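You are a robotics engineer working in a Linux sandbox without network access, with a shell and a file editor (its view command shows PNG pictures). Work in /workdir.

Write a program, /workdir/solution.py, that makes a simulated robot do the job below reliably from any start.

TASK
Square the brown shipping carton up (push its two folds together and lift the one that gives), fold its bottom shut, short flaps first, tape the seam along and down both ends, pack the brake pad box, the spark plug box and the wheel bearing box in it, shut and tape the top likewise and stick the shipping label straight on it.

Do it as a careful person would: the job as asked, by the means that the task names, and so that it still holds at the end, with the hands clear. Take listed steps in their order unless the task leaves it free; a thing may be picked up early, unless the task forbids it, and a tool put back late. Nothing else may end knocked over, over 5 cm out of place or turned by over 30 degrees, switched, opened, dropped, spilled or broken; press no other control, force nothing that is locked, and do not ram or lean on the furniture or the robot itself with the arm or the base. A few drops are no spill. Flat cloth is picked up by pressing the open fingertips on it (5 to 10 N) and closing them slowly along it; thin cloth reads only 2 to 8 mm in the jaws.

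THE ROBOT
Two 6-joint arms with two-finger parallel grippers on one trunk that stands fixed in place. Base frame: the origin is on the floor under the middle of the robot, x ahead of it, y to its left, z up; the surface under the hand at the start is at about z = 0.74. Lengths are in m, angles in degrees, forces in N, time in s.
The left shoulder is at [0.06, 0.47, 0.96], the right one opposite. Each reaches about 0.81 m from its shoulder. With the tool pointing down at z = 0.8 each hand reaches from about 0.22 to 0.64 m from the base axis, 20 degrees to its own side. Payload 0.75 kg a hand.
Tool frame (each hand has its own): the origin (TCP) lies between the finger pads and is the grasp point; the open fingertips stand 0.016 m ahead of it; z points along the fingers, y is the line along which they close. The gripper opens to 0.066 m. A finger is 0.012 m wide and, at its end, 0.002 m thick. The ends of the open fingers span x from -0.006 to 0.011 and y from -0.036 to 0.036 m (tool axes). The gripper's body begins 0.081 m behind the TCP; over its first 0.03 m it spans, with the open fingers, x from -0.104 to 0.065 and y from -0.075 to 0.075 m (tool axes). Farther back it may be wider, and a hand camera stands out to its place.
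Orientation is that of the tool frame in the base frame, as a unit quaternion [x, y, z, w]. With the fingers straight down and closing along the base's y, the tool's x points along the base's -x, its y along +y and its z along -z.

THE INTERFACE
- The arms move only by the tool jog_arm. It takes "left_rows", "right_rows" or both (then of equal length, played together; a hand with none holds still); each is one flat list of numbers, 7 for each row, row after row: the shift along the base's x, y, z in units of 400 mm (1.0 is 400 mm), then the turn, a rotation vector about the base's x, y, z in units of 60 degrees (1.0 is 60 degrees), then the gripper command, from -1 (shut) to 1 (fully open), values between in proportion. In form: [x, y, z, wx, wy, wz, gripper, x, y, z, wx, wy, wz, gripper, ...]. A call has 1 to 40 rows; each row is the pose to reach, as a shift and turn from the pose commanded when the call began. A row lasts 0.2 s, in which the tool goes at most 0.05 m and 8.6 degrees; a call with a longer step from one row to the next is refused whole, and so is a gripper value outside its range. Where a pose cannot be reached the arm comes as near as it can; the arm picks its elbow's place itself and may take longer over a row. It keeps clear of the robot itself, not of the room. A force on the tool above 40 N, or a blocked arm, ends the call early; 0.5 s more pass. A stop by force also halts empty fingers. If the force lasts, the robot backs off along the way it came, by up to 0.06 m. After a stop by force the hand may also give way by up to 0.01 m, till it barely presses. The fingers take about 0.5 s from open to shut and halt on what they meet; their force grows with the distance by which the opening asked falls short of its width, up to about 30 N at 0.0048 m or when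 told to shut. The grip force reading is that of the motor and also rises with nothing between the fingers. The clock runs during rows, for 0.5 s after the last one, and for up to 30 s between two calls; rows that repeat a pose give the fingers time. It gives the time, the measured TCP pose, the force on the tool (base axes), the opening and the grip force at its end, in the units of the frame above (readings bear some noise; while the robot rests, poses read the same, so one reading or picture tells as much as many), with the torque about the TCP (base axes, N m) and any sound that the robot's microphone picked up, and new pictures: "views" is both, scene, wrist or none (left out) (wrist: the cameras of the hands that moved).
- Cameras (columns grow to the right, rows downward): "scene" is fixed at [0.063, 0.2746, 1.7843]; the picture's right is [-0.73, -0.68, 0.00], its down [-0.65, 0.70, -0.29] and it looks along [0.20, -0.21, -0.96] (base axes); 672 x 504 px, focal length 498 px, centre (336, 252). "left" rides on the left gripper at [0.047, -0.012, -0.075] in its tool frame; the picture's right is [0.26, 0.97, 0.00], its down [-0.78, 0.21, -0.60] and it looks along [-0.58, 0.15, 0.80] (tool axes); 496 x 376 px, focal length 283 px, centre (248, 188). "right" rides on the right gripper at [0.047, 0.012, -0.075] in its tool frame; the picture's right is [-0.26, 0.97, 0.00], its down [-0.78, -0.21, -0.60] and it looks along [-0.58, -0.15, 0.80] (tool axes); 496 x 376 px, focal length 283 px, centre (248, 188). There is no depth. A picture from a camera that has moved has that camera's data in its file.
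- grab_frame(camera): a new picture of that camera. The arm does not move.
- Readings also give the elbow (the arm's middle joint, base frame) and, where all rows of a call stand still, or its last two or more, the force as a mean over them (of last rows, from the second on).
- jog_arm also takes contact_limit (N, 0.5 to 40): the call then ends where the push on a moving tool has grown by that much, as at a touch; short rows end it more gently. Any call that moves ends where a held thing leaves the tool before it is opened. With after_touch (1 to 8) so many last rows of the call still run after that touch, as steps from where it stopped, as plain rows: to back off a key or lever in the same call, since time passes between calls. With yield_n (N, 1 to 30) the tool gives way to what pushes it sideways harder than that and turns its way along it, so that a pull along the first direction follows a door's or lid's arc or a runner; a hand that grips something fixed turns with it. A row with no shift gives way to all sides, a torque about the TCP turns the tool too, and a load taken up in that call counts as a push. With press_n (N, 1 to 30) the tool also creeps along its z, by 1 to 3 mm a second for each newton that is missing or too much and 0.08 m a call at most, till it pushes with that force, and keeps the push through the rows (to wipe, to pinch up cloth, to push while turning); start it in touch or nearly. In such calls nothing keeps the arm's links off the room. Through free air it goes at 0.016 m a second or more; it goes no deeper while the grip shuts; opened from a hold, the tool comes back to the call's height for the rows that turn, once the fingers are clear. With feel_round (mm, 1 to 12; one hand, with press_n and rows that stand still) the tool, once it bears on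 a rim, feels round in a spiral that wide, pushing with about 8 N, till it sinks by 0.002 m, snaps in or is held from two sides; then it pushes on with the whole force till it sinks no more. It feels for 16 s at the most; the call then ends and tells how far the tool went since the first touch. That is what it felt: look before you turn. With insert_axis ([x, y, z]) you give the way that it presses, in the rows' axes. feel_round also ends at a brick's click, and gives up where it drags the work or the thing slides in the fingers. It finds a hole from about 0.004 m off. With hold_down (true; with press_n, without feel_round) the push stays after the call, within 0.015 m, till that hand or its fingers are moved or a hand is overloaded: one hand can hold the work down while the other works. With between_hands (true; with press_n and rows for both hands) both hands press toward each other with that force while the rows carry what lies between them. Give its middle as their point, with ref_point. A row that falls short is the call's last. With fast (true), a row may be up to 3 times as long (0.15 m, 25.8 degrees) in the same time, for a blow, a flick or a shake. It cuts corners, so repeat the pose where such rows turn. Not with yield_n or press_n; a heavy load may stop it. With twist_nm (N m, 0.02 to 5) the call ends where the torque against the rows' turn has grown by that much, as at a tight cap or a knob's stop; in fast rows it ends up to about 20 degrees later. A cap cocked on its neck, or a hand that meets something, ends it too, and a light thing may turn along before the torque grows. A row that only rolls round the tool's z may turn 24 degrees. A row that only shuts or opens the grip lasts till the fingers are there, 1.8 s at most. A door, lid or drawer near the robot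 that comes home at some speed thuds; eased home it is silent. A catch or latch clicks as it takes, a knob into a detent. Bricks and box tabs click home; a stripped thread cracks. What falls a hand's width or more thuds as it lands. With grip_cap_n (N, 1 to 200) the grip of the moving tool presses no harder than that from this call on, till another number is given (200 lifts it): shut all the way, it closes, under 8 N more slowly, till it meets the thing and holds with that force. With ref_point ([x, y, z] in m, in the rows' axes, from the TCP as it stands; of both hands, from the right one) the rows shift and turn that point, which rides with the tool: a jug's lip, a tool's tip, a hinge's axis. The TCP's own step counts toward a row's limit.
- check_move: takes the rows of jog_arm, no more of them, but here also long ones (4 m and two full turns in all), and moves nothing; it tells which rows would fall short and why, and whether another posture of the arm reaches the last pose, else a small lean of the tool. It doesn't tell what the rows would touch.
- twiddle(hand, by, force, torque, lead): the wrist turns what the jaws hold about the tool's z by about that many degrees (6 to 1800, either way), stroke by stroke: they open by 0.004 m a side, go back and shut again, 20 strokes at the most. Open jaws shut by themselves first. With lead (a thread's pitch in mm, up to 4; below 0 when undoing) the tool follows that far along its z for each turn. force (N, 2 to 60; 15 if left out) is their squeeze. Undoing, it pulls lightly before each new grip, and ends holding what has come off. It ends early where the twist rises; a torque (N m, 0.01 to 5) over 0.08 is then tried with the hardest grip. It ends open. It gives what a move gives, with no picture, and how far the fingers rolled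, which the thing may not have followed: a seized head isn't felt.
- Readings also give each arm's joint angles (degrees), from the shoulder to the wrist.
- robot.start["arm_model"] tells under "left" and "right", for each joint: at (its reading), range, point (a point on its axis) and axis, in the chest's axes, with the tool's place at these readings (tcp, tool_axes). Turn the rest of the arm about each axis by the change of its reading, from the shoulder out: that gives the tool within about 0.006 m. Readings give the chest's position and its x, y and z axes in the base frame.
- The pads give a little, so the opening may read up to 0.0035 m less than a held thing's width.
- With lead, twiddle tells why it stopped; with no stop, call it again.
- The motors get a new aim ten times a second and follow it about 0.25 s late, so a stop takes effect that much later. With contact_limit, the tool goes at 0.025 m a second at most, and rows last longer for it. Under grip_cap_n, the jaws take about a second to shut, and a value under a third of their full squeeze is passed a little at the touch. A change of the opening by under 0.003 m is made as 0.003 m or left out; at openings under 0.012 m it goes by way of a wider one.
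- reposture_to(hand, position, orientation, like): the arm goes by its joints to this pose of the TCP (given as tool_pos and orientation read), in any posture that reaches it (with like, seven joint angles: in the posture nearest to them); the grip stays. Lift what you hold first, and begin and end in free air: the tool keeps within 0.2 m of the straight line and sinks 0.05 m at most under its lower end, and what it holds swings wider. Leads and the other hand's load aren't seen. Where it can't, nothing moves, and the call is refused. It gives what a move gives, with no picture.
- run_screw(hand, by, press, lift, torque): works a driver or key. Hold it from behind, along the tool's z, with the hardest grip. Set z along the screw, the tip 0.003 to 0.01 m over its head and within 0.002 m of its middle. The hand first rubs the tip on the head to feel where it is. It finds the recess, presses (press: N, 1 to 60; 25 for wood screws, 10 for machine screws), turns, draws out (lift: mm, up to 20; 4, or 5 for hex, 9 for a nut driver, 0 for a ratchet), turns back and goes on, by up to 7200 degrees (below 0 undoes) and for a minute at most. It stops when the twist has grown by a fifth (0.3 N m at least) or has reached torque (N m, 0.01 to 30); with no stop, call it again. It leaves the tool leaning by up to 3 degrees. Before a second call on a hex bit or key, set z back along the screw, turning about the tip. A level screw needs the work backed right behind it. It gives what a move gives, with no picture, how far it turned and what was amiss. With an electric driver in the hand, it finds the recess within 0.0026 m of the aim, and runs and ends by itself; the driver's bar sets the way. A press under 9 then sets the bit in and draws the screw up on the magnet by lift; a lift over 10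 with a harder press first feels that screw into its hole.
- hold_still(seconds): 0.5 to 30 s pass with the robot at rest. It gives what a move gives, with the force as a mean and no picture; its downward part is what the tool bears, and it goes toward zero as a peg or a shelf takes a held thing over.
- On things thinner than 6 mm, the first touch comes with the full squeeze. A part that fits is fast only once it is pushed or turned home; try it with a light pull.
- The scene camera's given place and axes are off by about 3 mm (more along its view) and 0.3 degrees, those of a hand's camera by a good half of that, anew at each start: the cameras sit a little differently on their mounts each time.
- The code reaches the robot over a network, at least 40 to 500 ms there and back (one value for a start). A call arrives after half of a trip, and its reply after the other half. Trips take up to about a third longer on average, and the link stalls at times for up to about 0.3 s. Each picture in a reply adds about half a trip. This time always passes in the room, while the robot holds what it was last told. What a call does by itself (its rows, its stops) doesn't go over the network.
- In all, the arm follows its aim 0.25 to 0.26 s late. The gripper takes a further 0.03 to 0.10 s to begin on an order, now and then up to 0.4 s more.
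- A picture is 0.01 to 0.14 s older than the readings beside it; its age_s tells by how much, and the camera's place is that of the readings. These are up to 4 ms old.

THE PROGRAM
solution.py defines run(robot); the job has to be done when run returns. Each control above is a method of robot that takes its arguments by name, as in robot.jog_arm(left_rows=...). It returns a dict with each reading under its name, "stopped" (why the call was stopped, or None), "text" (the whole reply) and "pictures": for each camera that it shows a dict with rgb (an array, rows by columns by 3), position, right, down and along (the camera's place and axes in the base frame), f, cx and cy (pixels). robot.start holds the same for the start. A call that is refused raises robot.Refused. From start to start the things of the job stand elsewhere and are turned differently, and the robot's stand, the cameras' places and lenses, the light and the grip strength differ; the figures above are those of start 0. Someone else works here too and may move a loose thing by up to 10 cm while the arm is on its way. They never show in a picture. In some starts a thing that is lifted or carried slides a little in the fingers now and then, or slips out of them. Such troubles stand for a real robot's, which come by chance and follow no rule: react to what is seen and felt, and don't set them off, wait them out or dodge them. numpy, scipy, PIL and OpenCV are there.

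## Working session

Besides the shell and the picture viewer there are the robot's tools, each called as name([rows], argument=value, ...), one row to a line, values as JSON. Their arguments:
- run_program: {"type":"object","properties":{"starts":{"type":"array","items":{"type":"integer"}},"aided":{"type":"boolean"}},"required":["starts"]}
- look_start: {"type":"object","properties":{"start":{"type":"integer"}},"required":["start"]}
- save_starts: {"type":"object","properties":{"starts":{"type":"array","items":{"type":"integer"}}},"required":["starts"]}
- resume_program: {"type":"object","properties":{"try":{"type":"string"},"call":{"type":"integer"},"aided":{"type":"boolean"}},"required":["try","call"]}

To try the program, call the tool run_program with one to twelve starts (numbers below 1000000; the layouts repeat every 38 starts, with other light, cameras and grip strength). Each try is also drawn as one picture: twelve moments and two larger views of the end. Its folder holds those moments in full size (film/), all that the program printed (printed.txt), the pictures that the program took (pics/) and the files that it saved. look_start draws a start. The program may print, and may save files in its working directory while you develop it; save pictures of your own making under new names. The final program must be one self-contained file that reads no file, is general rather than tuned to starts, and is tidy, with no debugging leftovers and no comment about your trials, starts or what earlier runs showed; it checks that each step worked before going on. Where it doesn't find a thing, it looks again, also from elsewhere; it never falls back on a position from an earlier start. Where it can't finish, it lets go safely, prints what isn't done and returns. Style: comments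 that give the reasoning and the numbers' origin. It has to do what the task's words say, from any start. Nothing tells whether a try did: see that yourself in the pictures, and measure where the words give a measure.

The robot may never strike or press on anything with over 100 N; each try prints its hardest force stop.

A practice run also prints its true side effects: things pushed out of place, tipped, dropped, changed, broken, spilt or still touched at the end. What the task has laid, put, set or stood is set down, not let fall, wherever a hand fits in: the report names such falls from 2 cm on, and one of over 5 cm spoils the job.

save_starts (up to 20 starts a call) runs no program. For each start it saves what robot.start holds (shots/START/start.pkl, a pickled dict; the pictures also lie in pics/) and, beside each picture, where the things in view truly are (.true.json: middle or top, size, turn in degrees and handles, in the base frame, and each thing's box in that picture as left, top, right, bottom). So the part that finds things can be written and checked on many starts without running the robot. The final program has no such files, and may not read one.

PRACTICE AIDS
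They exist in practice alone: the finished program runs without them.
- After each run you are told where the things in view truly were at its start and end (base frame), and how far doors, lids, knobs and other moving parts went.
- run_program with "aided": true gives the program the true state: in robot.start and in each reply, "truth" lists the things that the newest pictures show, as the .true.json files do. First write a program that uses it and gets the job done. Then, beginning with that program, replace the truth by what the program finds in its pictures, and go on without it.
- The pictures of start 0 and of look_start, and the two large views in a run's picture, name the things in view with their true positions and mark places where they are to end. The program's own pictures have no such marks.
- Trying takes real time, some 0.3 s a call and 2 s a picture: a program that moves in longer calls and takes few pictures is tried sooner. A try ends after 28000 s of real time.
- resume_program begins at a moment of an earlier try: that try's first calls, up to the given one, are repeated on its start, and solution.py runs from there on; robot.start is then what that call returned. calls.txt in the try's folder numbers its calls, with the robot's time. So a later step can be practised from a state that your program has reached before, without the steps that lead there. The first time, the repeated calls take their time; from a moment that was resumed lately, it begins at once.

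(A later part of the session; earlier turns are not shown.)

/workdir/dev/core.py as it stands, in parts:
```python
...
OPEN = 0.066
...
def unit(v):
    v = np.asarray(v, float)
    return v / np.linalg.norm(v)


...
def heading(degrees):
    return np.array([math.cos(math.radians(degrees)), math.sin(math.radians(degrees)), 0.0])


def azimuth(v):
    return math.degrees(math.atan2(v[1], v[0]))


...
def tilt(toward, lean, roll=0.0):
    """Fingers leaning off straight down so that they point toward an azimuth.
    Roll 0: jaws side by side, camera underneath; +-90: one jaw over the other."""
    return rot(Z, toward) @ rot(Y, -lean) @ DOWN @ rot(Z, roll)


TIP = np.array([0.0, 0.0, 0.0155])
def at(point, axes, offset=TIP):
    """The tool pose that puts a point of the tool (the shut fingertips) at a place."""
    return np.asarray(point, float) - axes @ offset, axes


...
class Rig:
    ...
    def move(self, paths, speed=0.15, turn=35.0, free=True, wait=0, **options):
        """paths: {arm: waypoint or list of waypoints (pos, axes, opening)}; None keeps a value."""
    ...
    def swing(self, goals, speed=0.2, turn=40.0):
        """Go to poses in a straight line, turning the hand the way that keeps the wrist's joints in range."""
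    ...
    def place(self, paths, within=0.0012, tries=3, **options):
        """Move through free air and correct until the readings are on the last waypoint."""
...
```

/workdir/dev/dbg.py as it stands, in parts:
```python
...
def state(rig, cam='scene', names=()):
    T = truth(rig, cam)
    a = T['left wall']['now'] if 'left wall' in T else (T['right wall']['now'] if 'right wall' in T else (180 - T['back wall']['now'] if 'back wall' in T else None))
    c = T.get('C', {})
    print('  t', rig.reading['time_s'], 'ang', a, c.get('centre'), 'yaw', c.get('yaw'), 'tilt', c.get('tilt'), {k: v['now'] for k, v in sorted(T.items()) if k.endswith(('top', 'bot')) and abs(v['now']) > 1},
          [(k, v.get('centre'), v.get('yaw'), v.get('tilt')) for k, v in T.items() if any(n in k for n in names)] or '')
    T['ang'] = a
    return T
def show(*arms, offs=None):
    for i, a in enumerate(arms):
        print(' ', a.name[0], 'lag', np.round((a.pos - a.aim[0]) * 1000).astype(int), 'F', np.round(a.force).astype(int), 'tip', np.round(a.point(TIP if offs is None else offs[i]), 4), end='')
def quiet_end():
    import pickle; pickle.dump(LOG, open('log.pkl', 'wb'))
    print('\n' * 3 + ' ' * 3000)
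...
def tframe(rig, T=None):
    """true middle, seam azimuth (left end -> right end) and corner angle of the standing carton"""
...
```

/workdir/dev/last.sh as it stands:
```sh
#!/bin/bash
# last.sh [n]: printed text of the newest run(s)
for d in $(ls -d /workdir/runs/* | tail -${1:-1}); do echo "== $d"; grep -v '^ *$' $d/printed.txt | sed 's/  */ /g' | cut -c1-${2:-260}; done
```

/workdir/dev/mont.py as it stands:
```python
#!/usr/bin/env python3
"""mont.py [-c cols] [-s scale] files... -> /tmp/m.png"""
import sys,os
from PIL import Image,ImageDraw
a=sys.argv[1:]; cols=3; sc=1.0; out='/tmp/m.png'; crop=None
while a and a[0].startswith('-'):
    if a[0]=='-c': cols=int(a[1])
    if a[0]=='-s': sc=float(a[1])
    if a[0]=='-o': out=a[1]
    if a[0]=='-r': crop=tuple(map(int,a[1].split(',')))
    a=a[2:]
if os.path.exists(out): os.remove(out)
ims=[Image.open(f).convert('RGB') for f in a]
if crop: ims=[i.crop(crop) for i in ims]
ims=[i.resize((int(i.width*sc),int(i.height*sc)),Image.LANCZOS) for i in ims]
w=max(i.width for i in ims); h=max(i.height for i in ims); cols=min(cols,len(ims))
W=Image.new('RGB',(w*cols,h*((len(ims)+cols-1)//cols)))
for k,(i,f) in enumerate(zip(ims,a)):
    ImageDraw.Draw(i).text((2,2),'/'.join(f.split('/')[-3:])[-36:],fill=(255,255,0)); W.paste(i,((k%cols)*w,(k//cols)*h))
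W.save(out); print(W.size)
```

View /tmp/m.png

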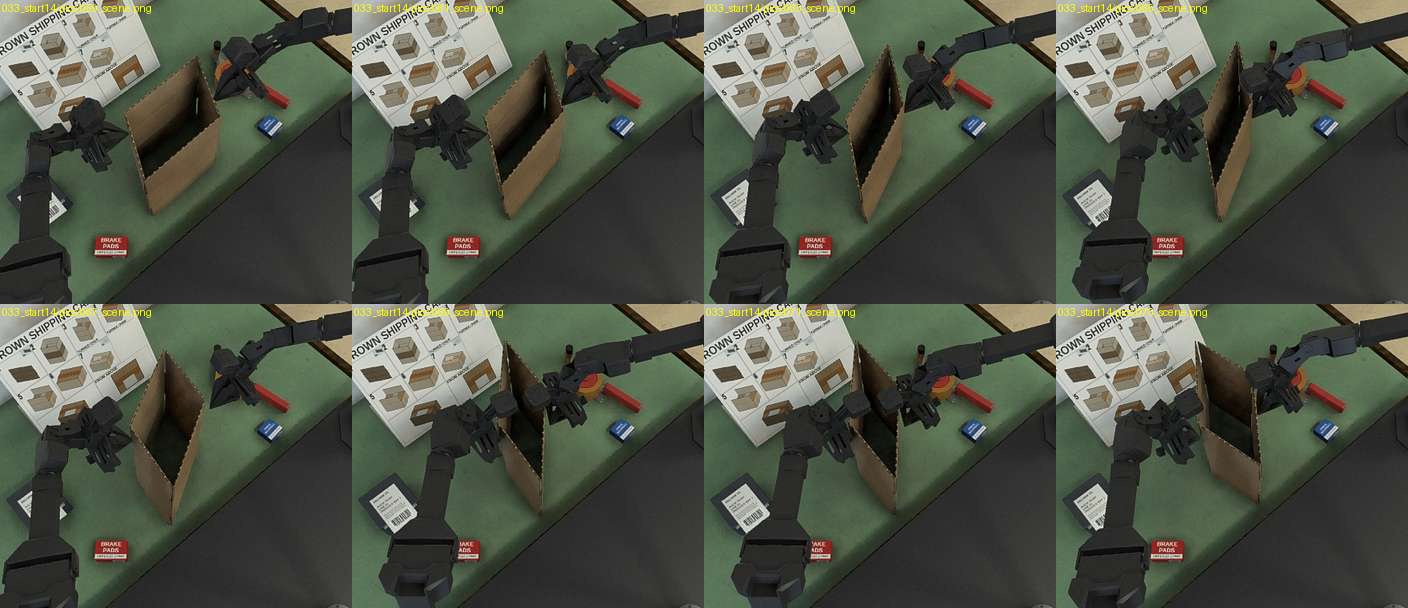

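```bash
cd /workdir; cat > dev/e13.py <<'E'
def run(robot):
    rig=Rig(robot); L,R=rig.arms
    def go(seq,fn,speed=0.05,turn=20,**kw):
        w=[fn(*s) for s in seq]; rig.move({L:[x[0] for x in w],R:[x[1] for x in w]},speed=speed,free=False,turn=turn,**kw); show(L,R); return state(rig)
    c,yaw,a=tframe(rig); print(c,yaw,a); u=heading(yaw); H=0.9235
    def plough(ang,lean,sl,r=0.086,F=3,off=0.004):
        out=[]
        for s in (-1,1):
            t=math.radians(ang); o=s*u; n=math.sin(t)*Z+math.cos(t)*o; A=tilt(azimuth(-o),lean,90*s)
            P=c+0.12*o+H*Z+r*(math.cos(t)*Z-math.sin(t)*o)+off*n
            out.append(at(P,A,np.array([0,(0.035+0.445*sl)*np.sign(-A[:,1]@o),0.0155-sl]))+(OPEN,-F*unit(o+Z)))
        return out
    def short(ang,lean,r=0.055,F=3,off=0.004):
        out=[]
        for s in (-1,1):
            t=math.radians(ang); o=s*u; n=math.sin(t)*Z+math.cos(t)*o; A=tilt(azimuth(-o),lean,0)
            P=c+0.12*o+H*Z+r*(math.cos(t)*Z-math.sin(t)*o)+off*n
            out.append(at(P,A,TIP+[-0.006*np.clip(5*A[:,0]@n,-1,1),0,0])+(0.0,-F*n))
        return out
    w=plough(0,-12,0.01,0.086,0,0.04); rig.swing({L:w[0],R:w[1]}); w=plough(0,-12,0.01,0.086,0,0.012); rig.place({L:w[0],R:w[1]}); state(rig)
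    go([(0,-12,0.01,0.086,0),(5,-12,0.014)],plough,speed=0.02)
    go([(15,-12,0.020)],plough,speed=0.03)
    go([(25,-12,0.025)],plough,speed=0.03)
    go([(36,-12,0,0.054),(45,-5,0,0.052),(55,0,0,0.05)],plough)
    go([(55,0,0,0.05,0,0.05)],plough)
    w=short(45,30,0.055,0,0.05); rig.swing({L:(L.pos+0.04*Z-0.06*u,),R:(R.pos+0.04*Z+0.06*u,)}) if 0 else rig.move({L:(L.pos+0.04*Z-0.06*u,),R:(R.pos+0.04*Z+0.06*u,)})
    rig.swing({L:(L.pos,w[0][1],0),R:(R.pos,w[1][1],0)}); rig.place({L:w[0],R:w[1]})
    go([(45,35,0.052),(60,35,0.052),(75,35,0.052),(90,30,0.052)],short)
    go([(90,30,0.052,0),(75,35,0.052,0),(55,35,0.052,0)],short)
    go([(75,35,0.052),(90,30,0.052),(105,25,0.05),(115,22,0.05)],short)
    go([(105,25,0.05,0),(90,30,0.05,0),(60,35,0.05,0)],short)
    quiet_end()
E
cat dev/core.py dev/dbg.py dev/e13.py > solution.py
```

```text
(no output)
```

resume_program(try="031_start14", call=34, aided=true)

```text
start 14: the program ran to its end; ended at 87 s after 31 calls; force stops 0; side effects: sp carton left bottom is still touched; sp carton right bottom is still touched; picture: runs/034_start14/film.png
truly, at the start (base frame, m): brown shipping carton middle [0.408, 0.105, 0.742], turned -90.0 degrees; brake pad box middle [0.298, 0.289, 0.755], turned -132.0 degrees; brown shipping carton inside top [0.363, 0.105, 0.828], turned -90.0 degrees; spark plug box middle [0.37, 0.435, 0.752], turned 118.0 degrees; wheel bearing box middle [0.273, -0.29, 0.752], turned -84.0 degrees; shipping label middle [0.493, 0.355, 0.815], turned -90.0 degrees; brown shipping carton back bottom flap middle [0.314, -0.065, 0.752], turned to 0.0 degrees (shut 90.0, open 0.0); label feeder middle [0.519, 0.355, 0.777], turned -90.0 degrees; brown shipping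 carton back wall middle [0.408, -0.065, 0.752], turned to 178.0 degrees (shut 90.0, open 0.0); brown shipping carton front bottom flap middle [0.314, 0.105, 0.742], turned to 0.0 degrees (shut 90.0, open 0.0); brown shipping carton left bottom flap middle [0.318, 0.14, 0.749], turned to 0.0 degrees (shut 90.0, open 0.0); brown shipping carton left wall middle [0.408, 0.14, 0.749], turned to 2.0 degrees (shut 90.0, open 0.0); brown shipping carton back top flap middle [0.502, -0.065, 0.752], turned to 0.0 degrees (shut 90.0, open 0.0); brown shipping carton front top flap middle [0.502, 0.105, 0.742], turned to 0.0 degrees (shut 90.0, open 0.0); brown shipping carton left top flap middle [0.498, 0.14, 0.749], turned to 0.0 degrees (shut 90.0, open 0.0); red tape gun middle [0.432, -0.331, 0.769], turned 10.0 degrees
truly, at the end (base frame, m): brown shipping carton middle [0.307, 0.012, 0.876], turned -104.0 degrees; brake pad box middle [0.298, 0.289, 0.755], turned -132.0 degrees; brown shipping carton inside top [0.391, -0.009, 0.921], turned -104.0 degrees; spark plug box middle [0.37, 0.435, 0.752], turned 118.0 degrees; wheel bearing box middle [0.273, -0.29, 0.752], turned -84.0 degrees; shipping label middle [0.493, 0.355, 0.815], turned -90.0 degrees; brown shipping carton right bottom flap middle [0.372, -0.093, 0.943], turned to 62.8 degrees (shut 90.0, open 0.0); brown shipping carton left bottom flap middle [0.41, 0.073, 0.949], turned to 54.0 degrees (shut 90.0, open 0.0); brown shipping carton right wall middle [0.361, -0.13, 0.876], turned to 87.7 degrees (shut 90.0, open 0.0); brown shipping carton left wall middle [0.42, 0.106, 0.876], turned to 87.7 degrees (shut 90.0, open 0.0); brown shipping carton front bottom flap middle [0.307, 0.012, 0.97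], turned to -0.0 degrees (shut 90.0, open 0.0); brown shipping carton back bottom flap middle [0.474, -0.036, 0.97], turned to -0.8 degrees (shut 90.0, open 0.0); brown shipping carton back wall middle [0.474, -0.036, 0.876], turned to 92.3 degrees (shut 90.0, open 0.0); brown shipping carton right top flap middle [0.361, -0.13, 0.787], turned to -0.0 degrees (shut 90.0, open 0.0); brown shipping carton left top flap middle [0.42, 0.106, 0.787], turned to -0.0 degrees (shut 90.0, open 0.0); brown shipping carton front top flap middle [0.308, 0.012, 0.783], turned to 1.4 degrees (shut 90.0, open 0.0)
truly, parts that move: brown shipping carton back bottom flap turns from 90 (shut) to 0 (open) degrees: 0 at the start, -0.8 to 0 on the way, -0.8 at the end; brown shipping carton back wall turns from 90 (shut) to 0 (open) degrees: 178 at the start, 89.5 to 178 on the way, 92.3 at the end; brown shipping carton front bottom flap turns from 90 (shut) to 0 (open) degrees: 0 at the start, 0 to 0 on the way, -0 at the end; brown shipping carton left bottom flap turns from 90 (shut) to 0 (open) degrees: 0 at the start, 0 to 103.4 on the way, 54 at the end; brown shipping carton left wall turns from 90 (shut) to 0 (open) degrees: 2 at the start, 2 to 90.5 on the way, 87.7 at the end; brown shipping carton back top flap turns from 90 (shut) to 0 (open) degrees: 0 at the start, -0.1 to 3.2 on the way, 3.2 at the end; brown shipping carton front top flap turns from 90 (shut) to 0 (open) degrees: 0 at the start, 0 to 1.8 on the way, 1.4 at the end; brown shipping carton left top flap turns from 90 (shut) to 0 (open) degrees: 0 at the start, 0 to 0 on the way, -0 at the end
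```

```bash
cd /workdir; dev/last.sh; d=$(ls -d runs/* | tail -1); python dev/mont.py -c 4 -s 0.8 -r 100,20,540,400 $(ls $d/pics/*scene.png | tail -8)
```

```text
== /workdir/runs/034_start14
 t 48.4 ang 90.5 [0.301, 0.007, 0.876] yaw -103.0 tilt 90 {} 
[ 0.3865 -0.0115 0. ] -103.0 90.5
 t 58.0 ang 90.5 [0.301, 0.007, 0.876] yaw -103.0 tilt 90 {'front top': 1.2} 
 l lag [-2 -2 5] F [-4 7 1] tip [0.4212 0.1415 1.0098] r lag [0 2 1] F [-2 -6 2] tip [ 0.3508 -0.1654 1.0051] t 59.9 ang 90.3 [0.301, 0.007, 0.876] yaw -103.0 tilt 90 {'left bot': 3.5, 'right bot': 3.7} 
 l lag [-2 -2 10] F [-4 6 6] tip [0.4187 0.1307 1.0071] r lag [0 2 5] F [-2 -5 7] tip [ 0.3536 -0.154 1.0026] t 61.4 ang 90.3 [0.301, 0.007, 0.876] yaw -103.0 tilt 90 {'left bot': 11.2, 'right bot': 12.0} 
 l lag [-1 -2 10] F [-4 8 5] tip [0.4165 0.1199 0.9979] r lag [-1 3 4] F [-3 -6 5] tip [ 0.355 -0.1425 0.9923] t 63.0 ang 90.3 [0.301, 0.007, 0.876] yaw -103.0 tilt 90 {'left bot': 21.5, 'right bot': 23.3} 
 l lag [-2 -4 7] F [ 6 -7 6] tip [0.4104 0.0982 0.9621] r lag [0 3 3] F [3 3 6] tip [ 0.3599 -0.1221 0.9587] t 65.1 ang 90.3 [0.301, 0.007, 0.876] yaw -103.0 tilt 90 {'left bot': 49.9, 'right bot': 51.8} 
 l lag [-1 -2 1] F [-1 -1 -3] tip [0.4179 0.1259 0.9945] r lag [ 0 1 -4] F [4 5 0] tip [ 0.3541 -0.15 0.9892] t 67.3 ang 89.5 [0.302, 0.007, 0.876] yaw -103.0 tilt 90 {'left bot': 22.9, 'right bot': 23.9} 
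 l lag [5 5 3] F [-5 7 2] tip [0.4053 0.0549 0.9336] r lag [ 3 -4 0] F [-3 -7 4] tip [ 0.3758 -0.0768 0.9304] t 79.8 ang 87.7 [0.309, 0.013, 0.876] yaw -104.0 tilt 90 {'back top': 3.2, 'left bot': 80.6, 'right bot': 91.7} 
 l lag [0 0 1] F [ 7 -6 0] tip [0.4047 0.0664 0.9579] r lag [ 0 1 -1] F [4 6 1] tip [ 0.3682 -0.0883 0.9559] t 81.7 ang 87.5 [0.307, 0.013, 0.876] yaw -104.0 tilt 90 {'front top': 1.1, 'left bot': 49.4, 'right bot': 55.9} 
 l lag [2 0 5] F [-4 4 3] tip [0.4033 0.0543 0.9136] r lag [0 2 1] F [-2 -3 4] tip [ 0.3715 -0.0754 0.909 ] t 84.3 ang 87.7 [0.307, 0.015, 0.876] yaw -104.0 tilt 90 {'front top': 1.8, 'left bot': 103.4, 'right bot': 116.1} 
 l lag [-1 0 0] F [ 7 -5 0] tip [0.4031 0.0635 0.9539] r lag [ 0 0 -1] F [4 4 0] tip [ 0.3692 -0.0858 0.9523] t 86.4 ang 87.7 [0.307, 0.012, 0.876] yaw -104.0 tilt 90 {'front top': 1.4, 'left bot': 54.0, 'right bot': 62.8} 
(1408, 608)
```

View /tmp/m.png

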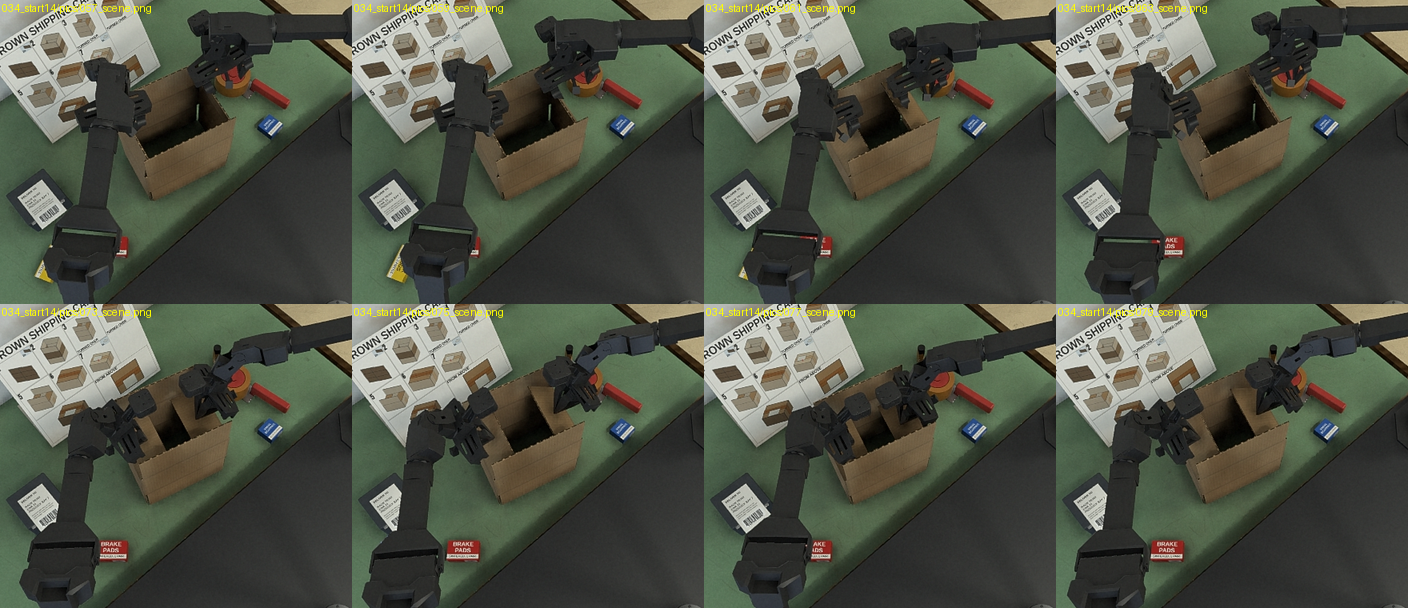

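```bash
cd /workdir
cp dev/e13.py dev/e13_plough.py; tail -3 runs/034_start14/calls.txt; cat > dev/e14.py <<'E'
def run(robot):
    rig=Rig(robot); L,R=rig.arms
    def go(seq,fn,speed=0.05,turn=20,**kw):
        w=[fn(*s) for s in seq]; rig.move({L:[x[0] for x in w],R:[x[1] for x in w]},speed=speed,free=False,turn=turn,**kw); return state(rig)
    c,yaw,a=tframe(rig); print(c,yaw,a); u=heading(yaw); H=0.9235
    def short(ang,lean,r=0.055,F=3,off=0.004):
        out=[]
        for s in (-1,1):
            t=math.radians(ang); o=s*u; n=math.sin(t)*Z+math.cos(t)*o; A=tilt(azimuth(-o),lean,0)
            P=c+0.12*o+H*Z+r*(math.cos(t)*Z-math.sin(t)*o)+off*n
            out.append(at(P,A,TIP+[-0.006*np.clip(5*A[:,0]@n,-1,1),0,0])+(0.0,-F*n))
        return out
    up=[(75,25,0.05,0),(60,30,0.052,0),(45,35,0.052,0),(30,35,0.052,0)]; down=[(45,35,0.05),(60,30,0.05),(75,30,0.05),(90,25,0.05)]
    go(up[2:],short); robot.hold_still(seconds=15); state(rig)
    go(down+[(105,22,0.05),(115,20,0.05)],short); robot.hold_still(seconds=25); state(rig)
    go([(105,22,0.05,0),(90,25,0.05,0)]+up,short)
    go(down+[(105,20,0.05),(120,15,0.05),(135,10,0.05)],short); show(L,R)
    go([(150,8,0.05)],short); show(L,R)
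    go([(135,10,0.05,0),(120,15,0.05,0),(105,22,0.05,0),(90,25,0.05,0)]+up,short); robot.hold_still(seconds=15); state(rig)
    quiet_end()
E
cat dev/core.py dev/dbg.py dev/e14.py > solution.py
```

```text
63 84.4 s grab_frame
64 86.4 s jog_arm
65 86.5 s grab_frame
```

resume_program(try="034_start14", call=65, aided=true)

```text
start 14: the program ran to its end; ended at 162 s after 19 calls; force stops 0; side effects: none; picture: runs/035_start14/film.png
truly, at the start (base frame, m): brown shipping carton middle [0.408, 0.105, 0.742], turned -90.0 degrees; brake pad box middle [0.298, 0.289, 0.755], turned -132.0 degrees; brown shipping carton inside top [0.363, 0.105, 0.828], turned -90.0 degrees; spark plug box middle [0.37, 0.435, 0.752], turned 118.0 degrees; wheel bearing box middle [0.273, -0.29, 0.752], turned -84.0 degrees; shipping label middle [0.493, 0.355, 0.815], turned -90.0 degrees; brown shipping carton back bottom flap middle [0.314, -0.065, 0.752], turned to 0.0 degrees (shut 90.0, open 0.0); label feeder middle [0.519, 0.355, 0.777], turned -90.0 degrees; brown shipping carton back wall middle [0.408, -0.065, 0.752], turned to 178.0 degrees (shut 90.0, open 0.0); brown shipping carton front bottom flap middle [0.314, 0.105, 0.742], turned to 0.0 degrees (shut 90.0, open 0.0); brown shipping carton left bottom flap middle [0.318, 0.14, 0.749], turned to 0.0 degrees (shut 90.0, open 0.0); brown shipping carton left wall middle [0.408, 0.14, 0.749], turned to 2.0 degrees (shut 90.0, open 0.0); brown shipping carton back top flap middle [0.502, -0.065, 0.752], turned to 0.0 degrees (shut 90.0, open 0.0); brown shipping carton front top flap middle [0.502, 0.105, 0.742], turned to 0.0 degrees (shut 90.0, open 0.0); brown shipping carton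 left top flap middle [0.498, 0.14, 0.749], turned to 0.0 degrees (shut 90.0, open 0.0); red tape gun middle [0.432, -0.331, 0.769], turned 10.0 degrees
truly, at the end (base frame, m): brown shipping carton middle [0.311, 0.011, 0.876], turned -105.0 degrees; brake pad box middle [0.298, 0.289, 0.755], turned -132.0 degrees; brown shipping carton inside top [0.395, -0.01, 0.921], turned -105.0 degrees; spark plug box middle [0.37, 0.435, 0.752], turned 118.0 degrees; wheel bearing box middle [0.273, -0.29, 0.752], turned -84.0 degrees; shipping label middle [0.493, 0.355, 0.815], turned -90.0 degrees; brown shipping carton left bottom flap middle [0.413, 0.064, 0.934], turned to 75.4 degrees (shut 90.0, open 0.0); brown shipping carton right bottom flap middle [0.376, -0.09, 0.925], turned to 88.0 degrees (shut 90.0, open 0.0); brown shipping carton right wall middle [0.364, -0.132, 0.876], turned to 87.7 degrees (shut 90.0, open 0.0); brown shipping carton left wall middle [0.425, 0.104, 0.876], turned to 87.7 degrees (shut 90.0, open 0.0); brown shipping carton front bottom flap middle [0.311, 0.011, 0.97], turned to -0.2 degrees (shut 90.0, open 0.0); brown shipping carton back bottom flap middle [0.478, -0.039, 0.97], turned to -0.9 degrees (shut 90.0, open 0.0); brown shipping carton back wall middle [0.478, -0.039, 0.876], turned to 92.3 degrees (shut 90.0, open 0.0); brown shipping carton right top flap middle [0.364, -0.131, 0.787], turned to -0.0 degrees (shut 90.0, open 0.0); brown shipping carton left top flap middle [0.425, 0.104, 0.787], turned to -0.0 degrees (shut 90.0, open 0.0); brown shipping carton back top flap middle [0.477, -0.038, 0.783], turned to 0.9 degrees (shut 90.0, open 0.0)
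truly, parts that move: brown shipping carton back bottom flap turns from 90 (shut) to 0 (open) degrees: 0 at the start, -0.9 to 0 on the way, -0.9 at the end; brown shipping carton back wall turns from 90 (shut) to 0 (open) degrees: 178 at the start, 89.5 to 178 on the way, 92.3 at the end; brown shipping carton front bottom flap turns from 90 (shut) to 0 (open) degrees: 0 at the start, -0.2 to 0 on the way, -0.2 at the end; brown shipping carton left bottom flap turns from 90 (shut) to 0 (open) degrees: 0 at the start, 0 to 141.3 on the way, 75.4 at the end; brown shipping carton left wall turns from 90 (shut) to 0 (open) degrees: 2 at the start, 2 to 90.5 on the way, 87.7 at the end; brown shipping carton back top flap turns from 90 (shut) to 0 (open) degrees: 0 at the start, -0.1 to 3.2 on the way, 0.9 at the end; brown shipping carton front top flap turns from 90 (shut) to 0 (open) degrees: 0 at the start, 0 to 1.8 on the way, 0.2 at the end; brown shipping carton left top flap turns from 90 (shut) to 0 (open) degrees: 0 at the start, 0 to 0 on the way, -0 at the end
```

```bash
cd /workdir; dev/last.sh
```

```text
== /workdir/runs/035_start14
 t 86.5 ang 87.7 [0.307, 0.012, 0.876] yaw -104.0 tilt 90 {'front top': 1.4, 'left bot': 54.0, 'right bot': 62.8} 
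[ 0.3905 -0.012 0. ] -104.0 87.7
 t 88.4 ang 87.7 [0.307, 0.012, 0.876] yaw -104.0 tilt 90 {'left bot': 53.4, 'right bot': 60.4} 
 t 88.4 ang 87.7 [0.307, 0.012, 0.876] yaw -104.0 tilt 90 {'left bot': 53.4, 'right bot': 60.4} 
 t 107.4 ang 87.7 [0.312, 0.016, 0.876] yaw -104.0 tilt 90 {'back top': 1.3, 'left bot': 102.4, 'right bot': 115.1} 
 t 107.4 ang 87.7 [0.312, 0.016, 0.876] yaw -104.0 tilt 90 {'back top': 1.3, 'left bot': 102.9, 'right bot': 116.0} 
 t 136.5 ang 87.5 [0.311, 0.015, 0.876] yaw -104.0 tilt 90 {'back top': 1.2, 'left bot': 60.9, 'right bot': 69.7} 
 t 140.3 ang 87.5 [0.316, 0.018, 0.876] yaw -105.0 tilt 90 {'back top': 1.4, 'left bot': 128.8, 'right bot': 144.2} 
 l lag [10 11 8] F [-6 10 4] tip [0.419 0.072 0.9005] r lag [ 5 -7 3] F [-3 -7 1] tip [ 0.3775 -0.0925 0.8949] t 141.6 ang 87.5 [0.316, 0.018, 0.876] yaw -105.0 tilt 90 {'left bot': 141.3, 'right bot': 159.1} 
 l lag [4 5 7] F [ 1 -3 5] tip [0.4152 0.0756 0.8901] r lag [ 3 -4 2] F [1 4 4] tip [ 0.3732 -0.0988 0.8854] t 145.8 ang 87.7 [0.311, 0.011, 0.876] yaw -105.0 tilt 90 {'left bot': 75.4, 'right bot': 88.0} 
 t 145.8 ang 87.7 [0.311, 0.011, 0.876] yaw -105.0 tilt 90 {'left bot': 75.4, 'right bot': 88.0} 
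```

```bash
cd /workdir; ls; ls dev
```

```text
dev
pics
runs
shots
solution.py
start0
core.py
dbg.py
e1.py
e10.py
e11.py
e12.py
e13.py
e13_plough.py
e14.py
e2.py
e3.py
e4.py
e5.py
e6.py
e7.py
e8.py
e9.py
k1.py
kin.py
last.sh
layouts.py
lib0.py
mont.py
vis.py
```

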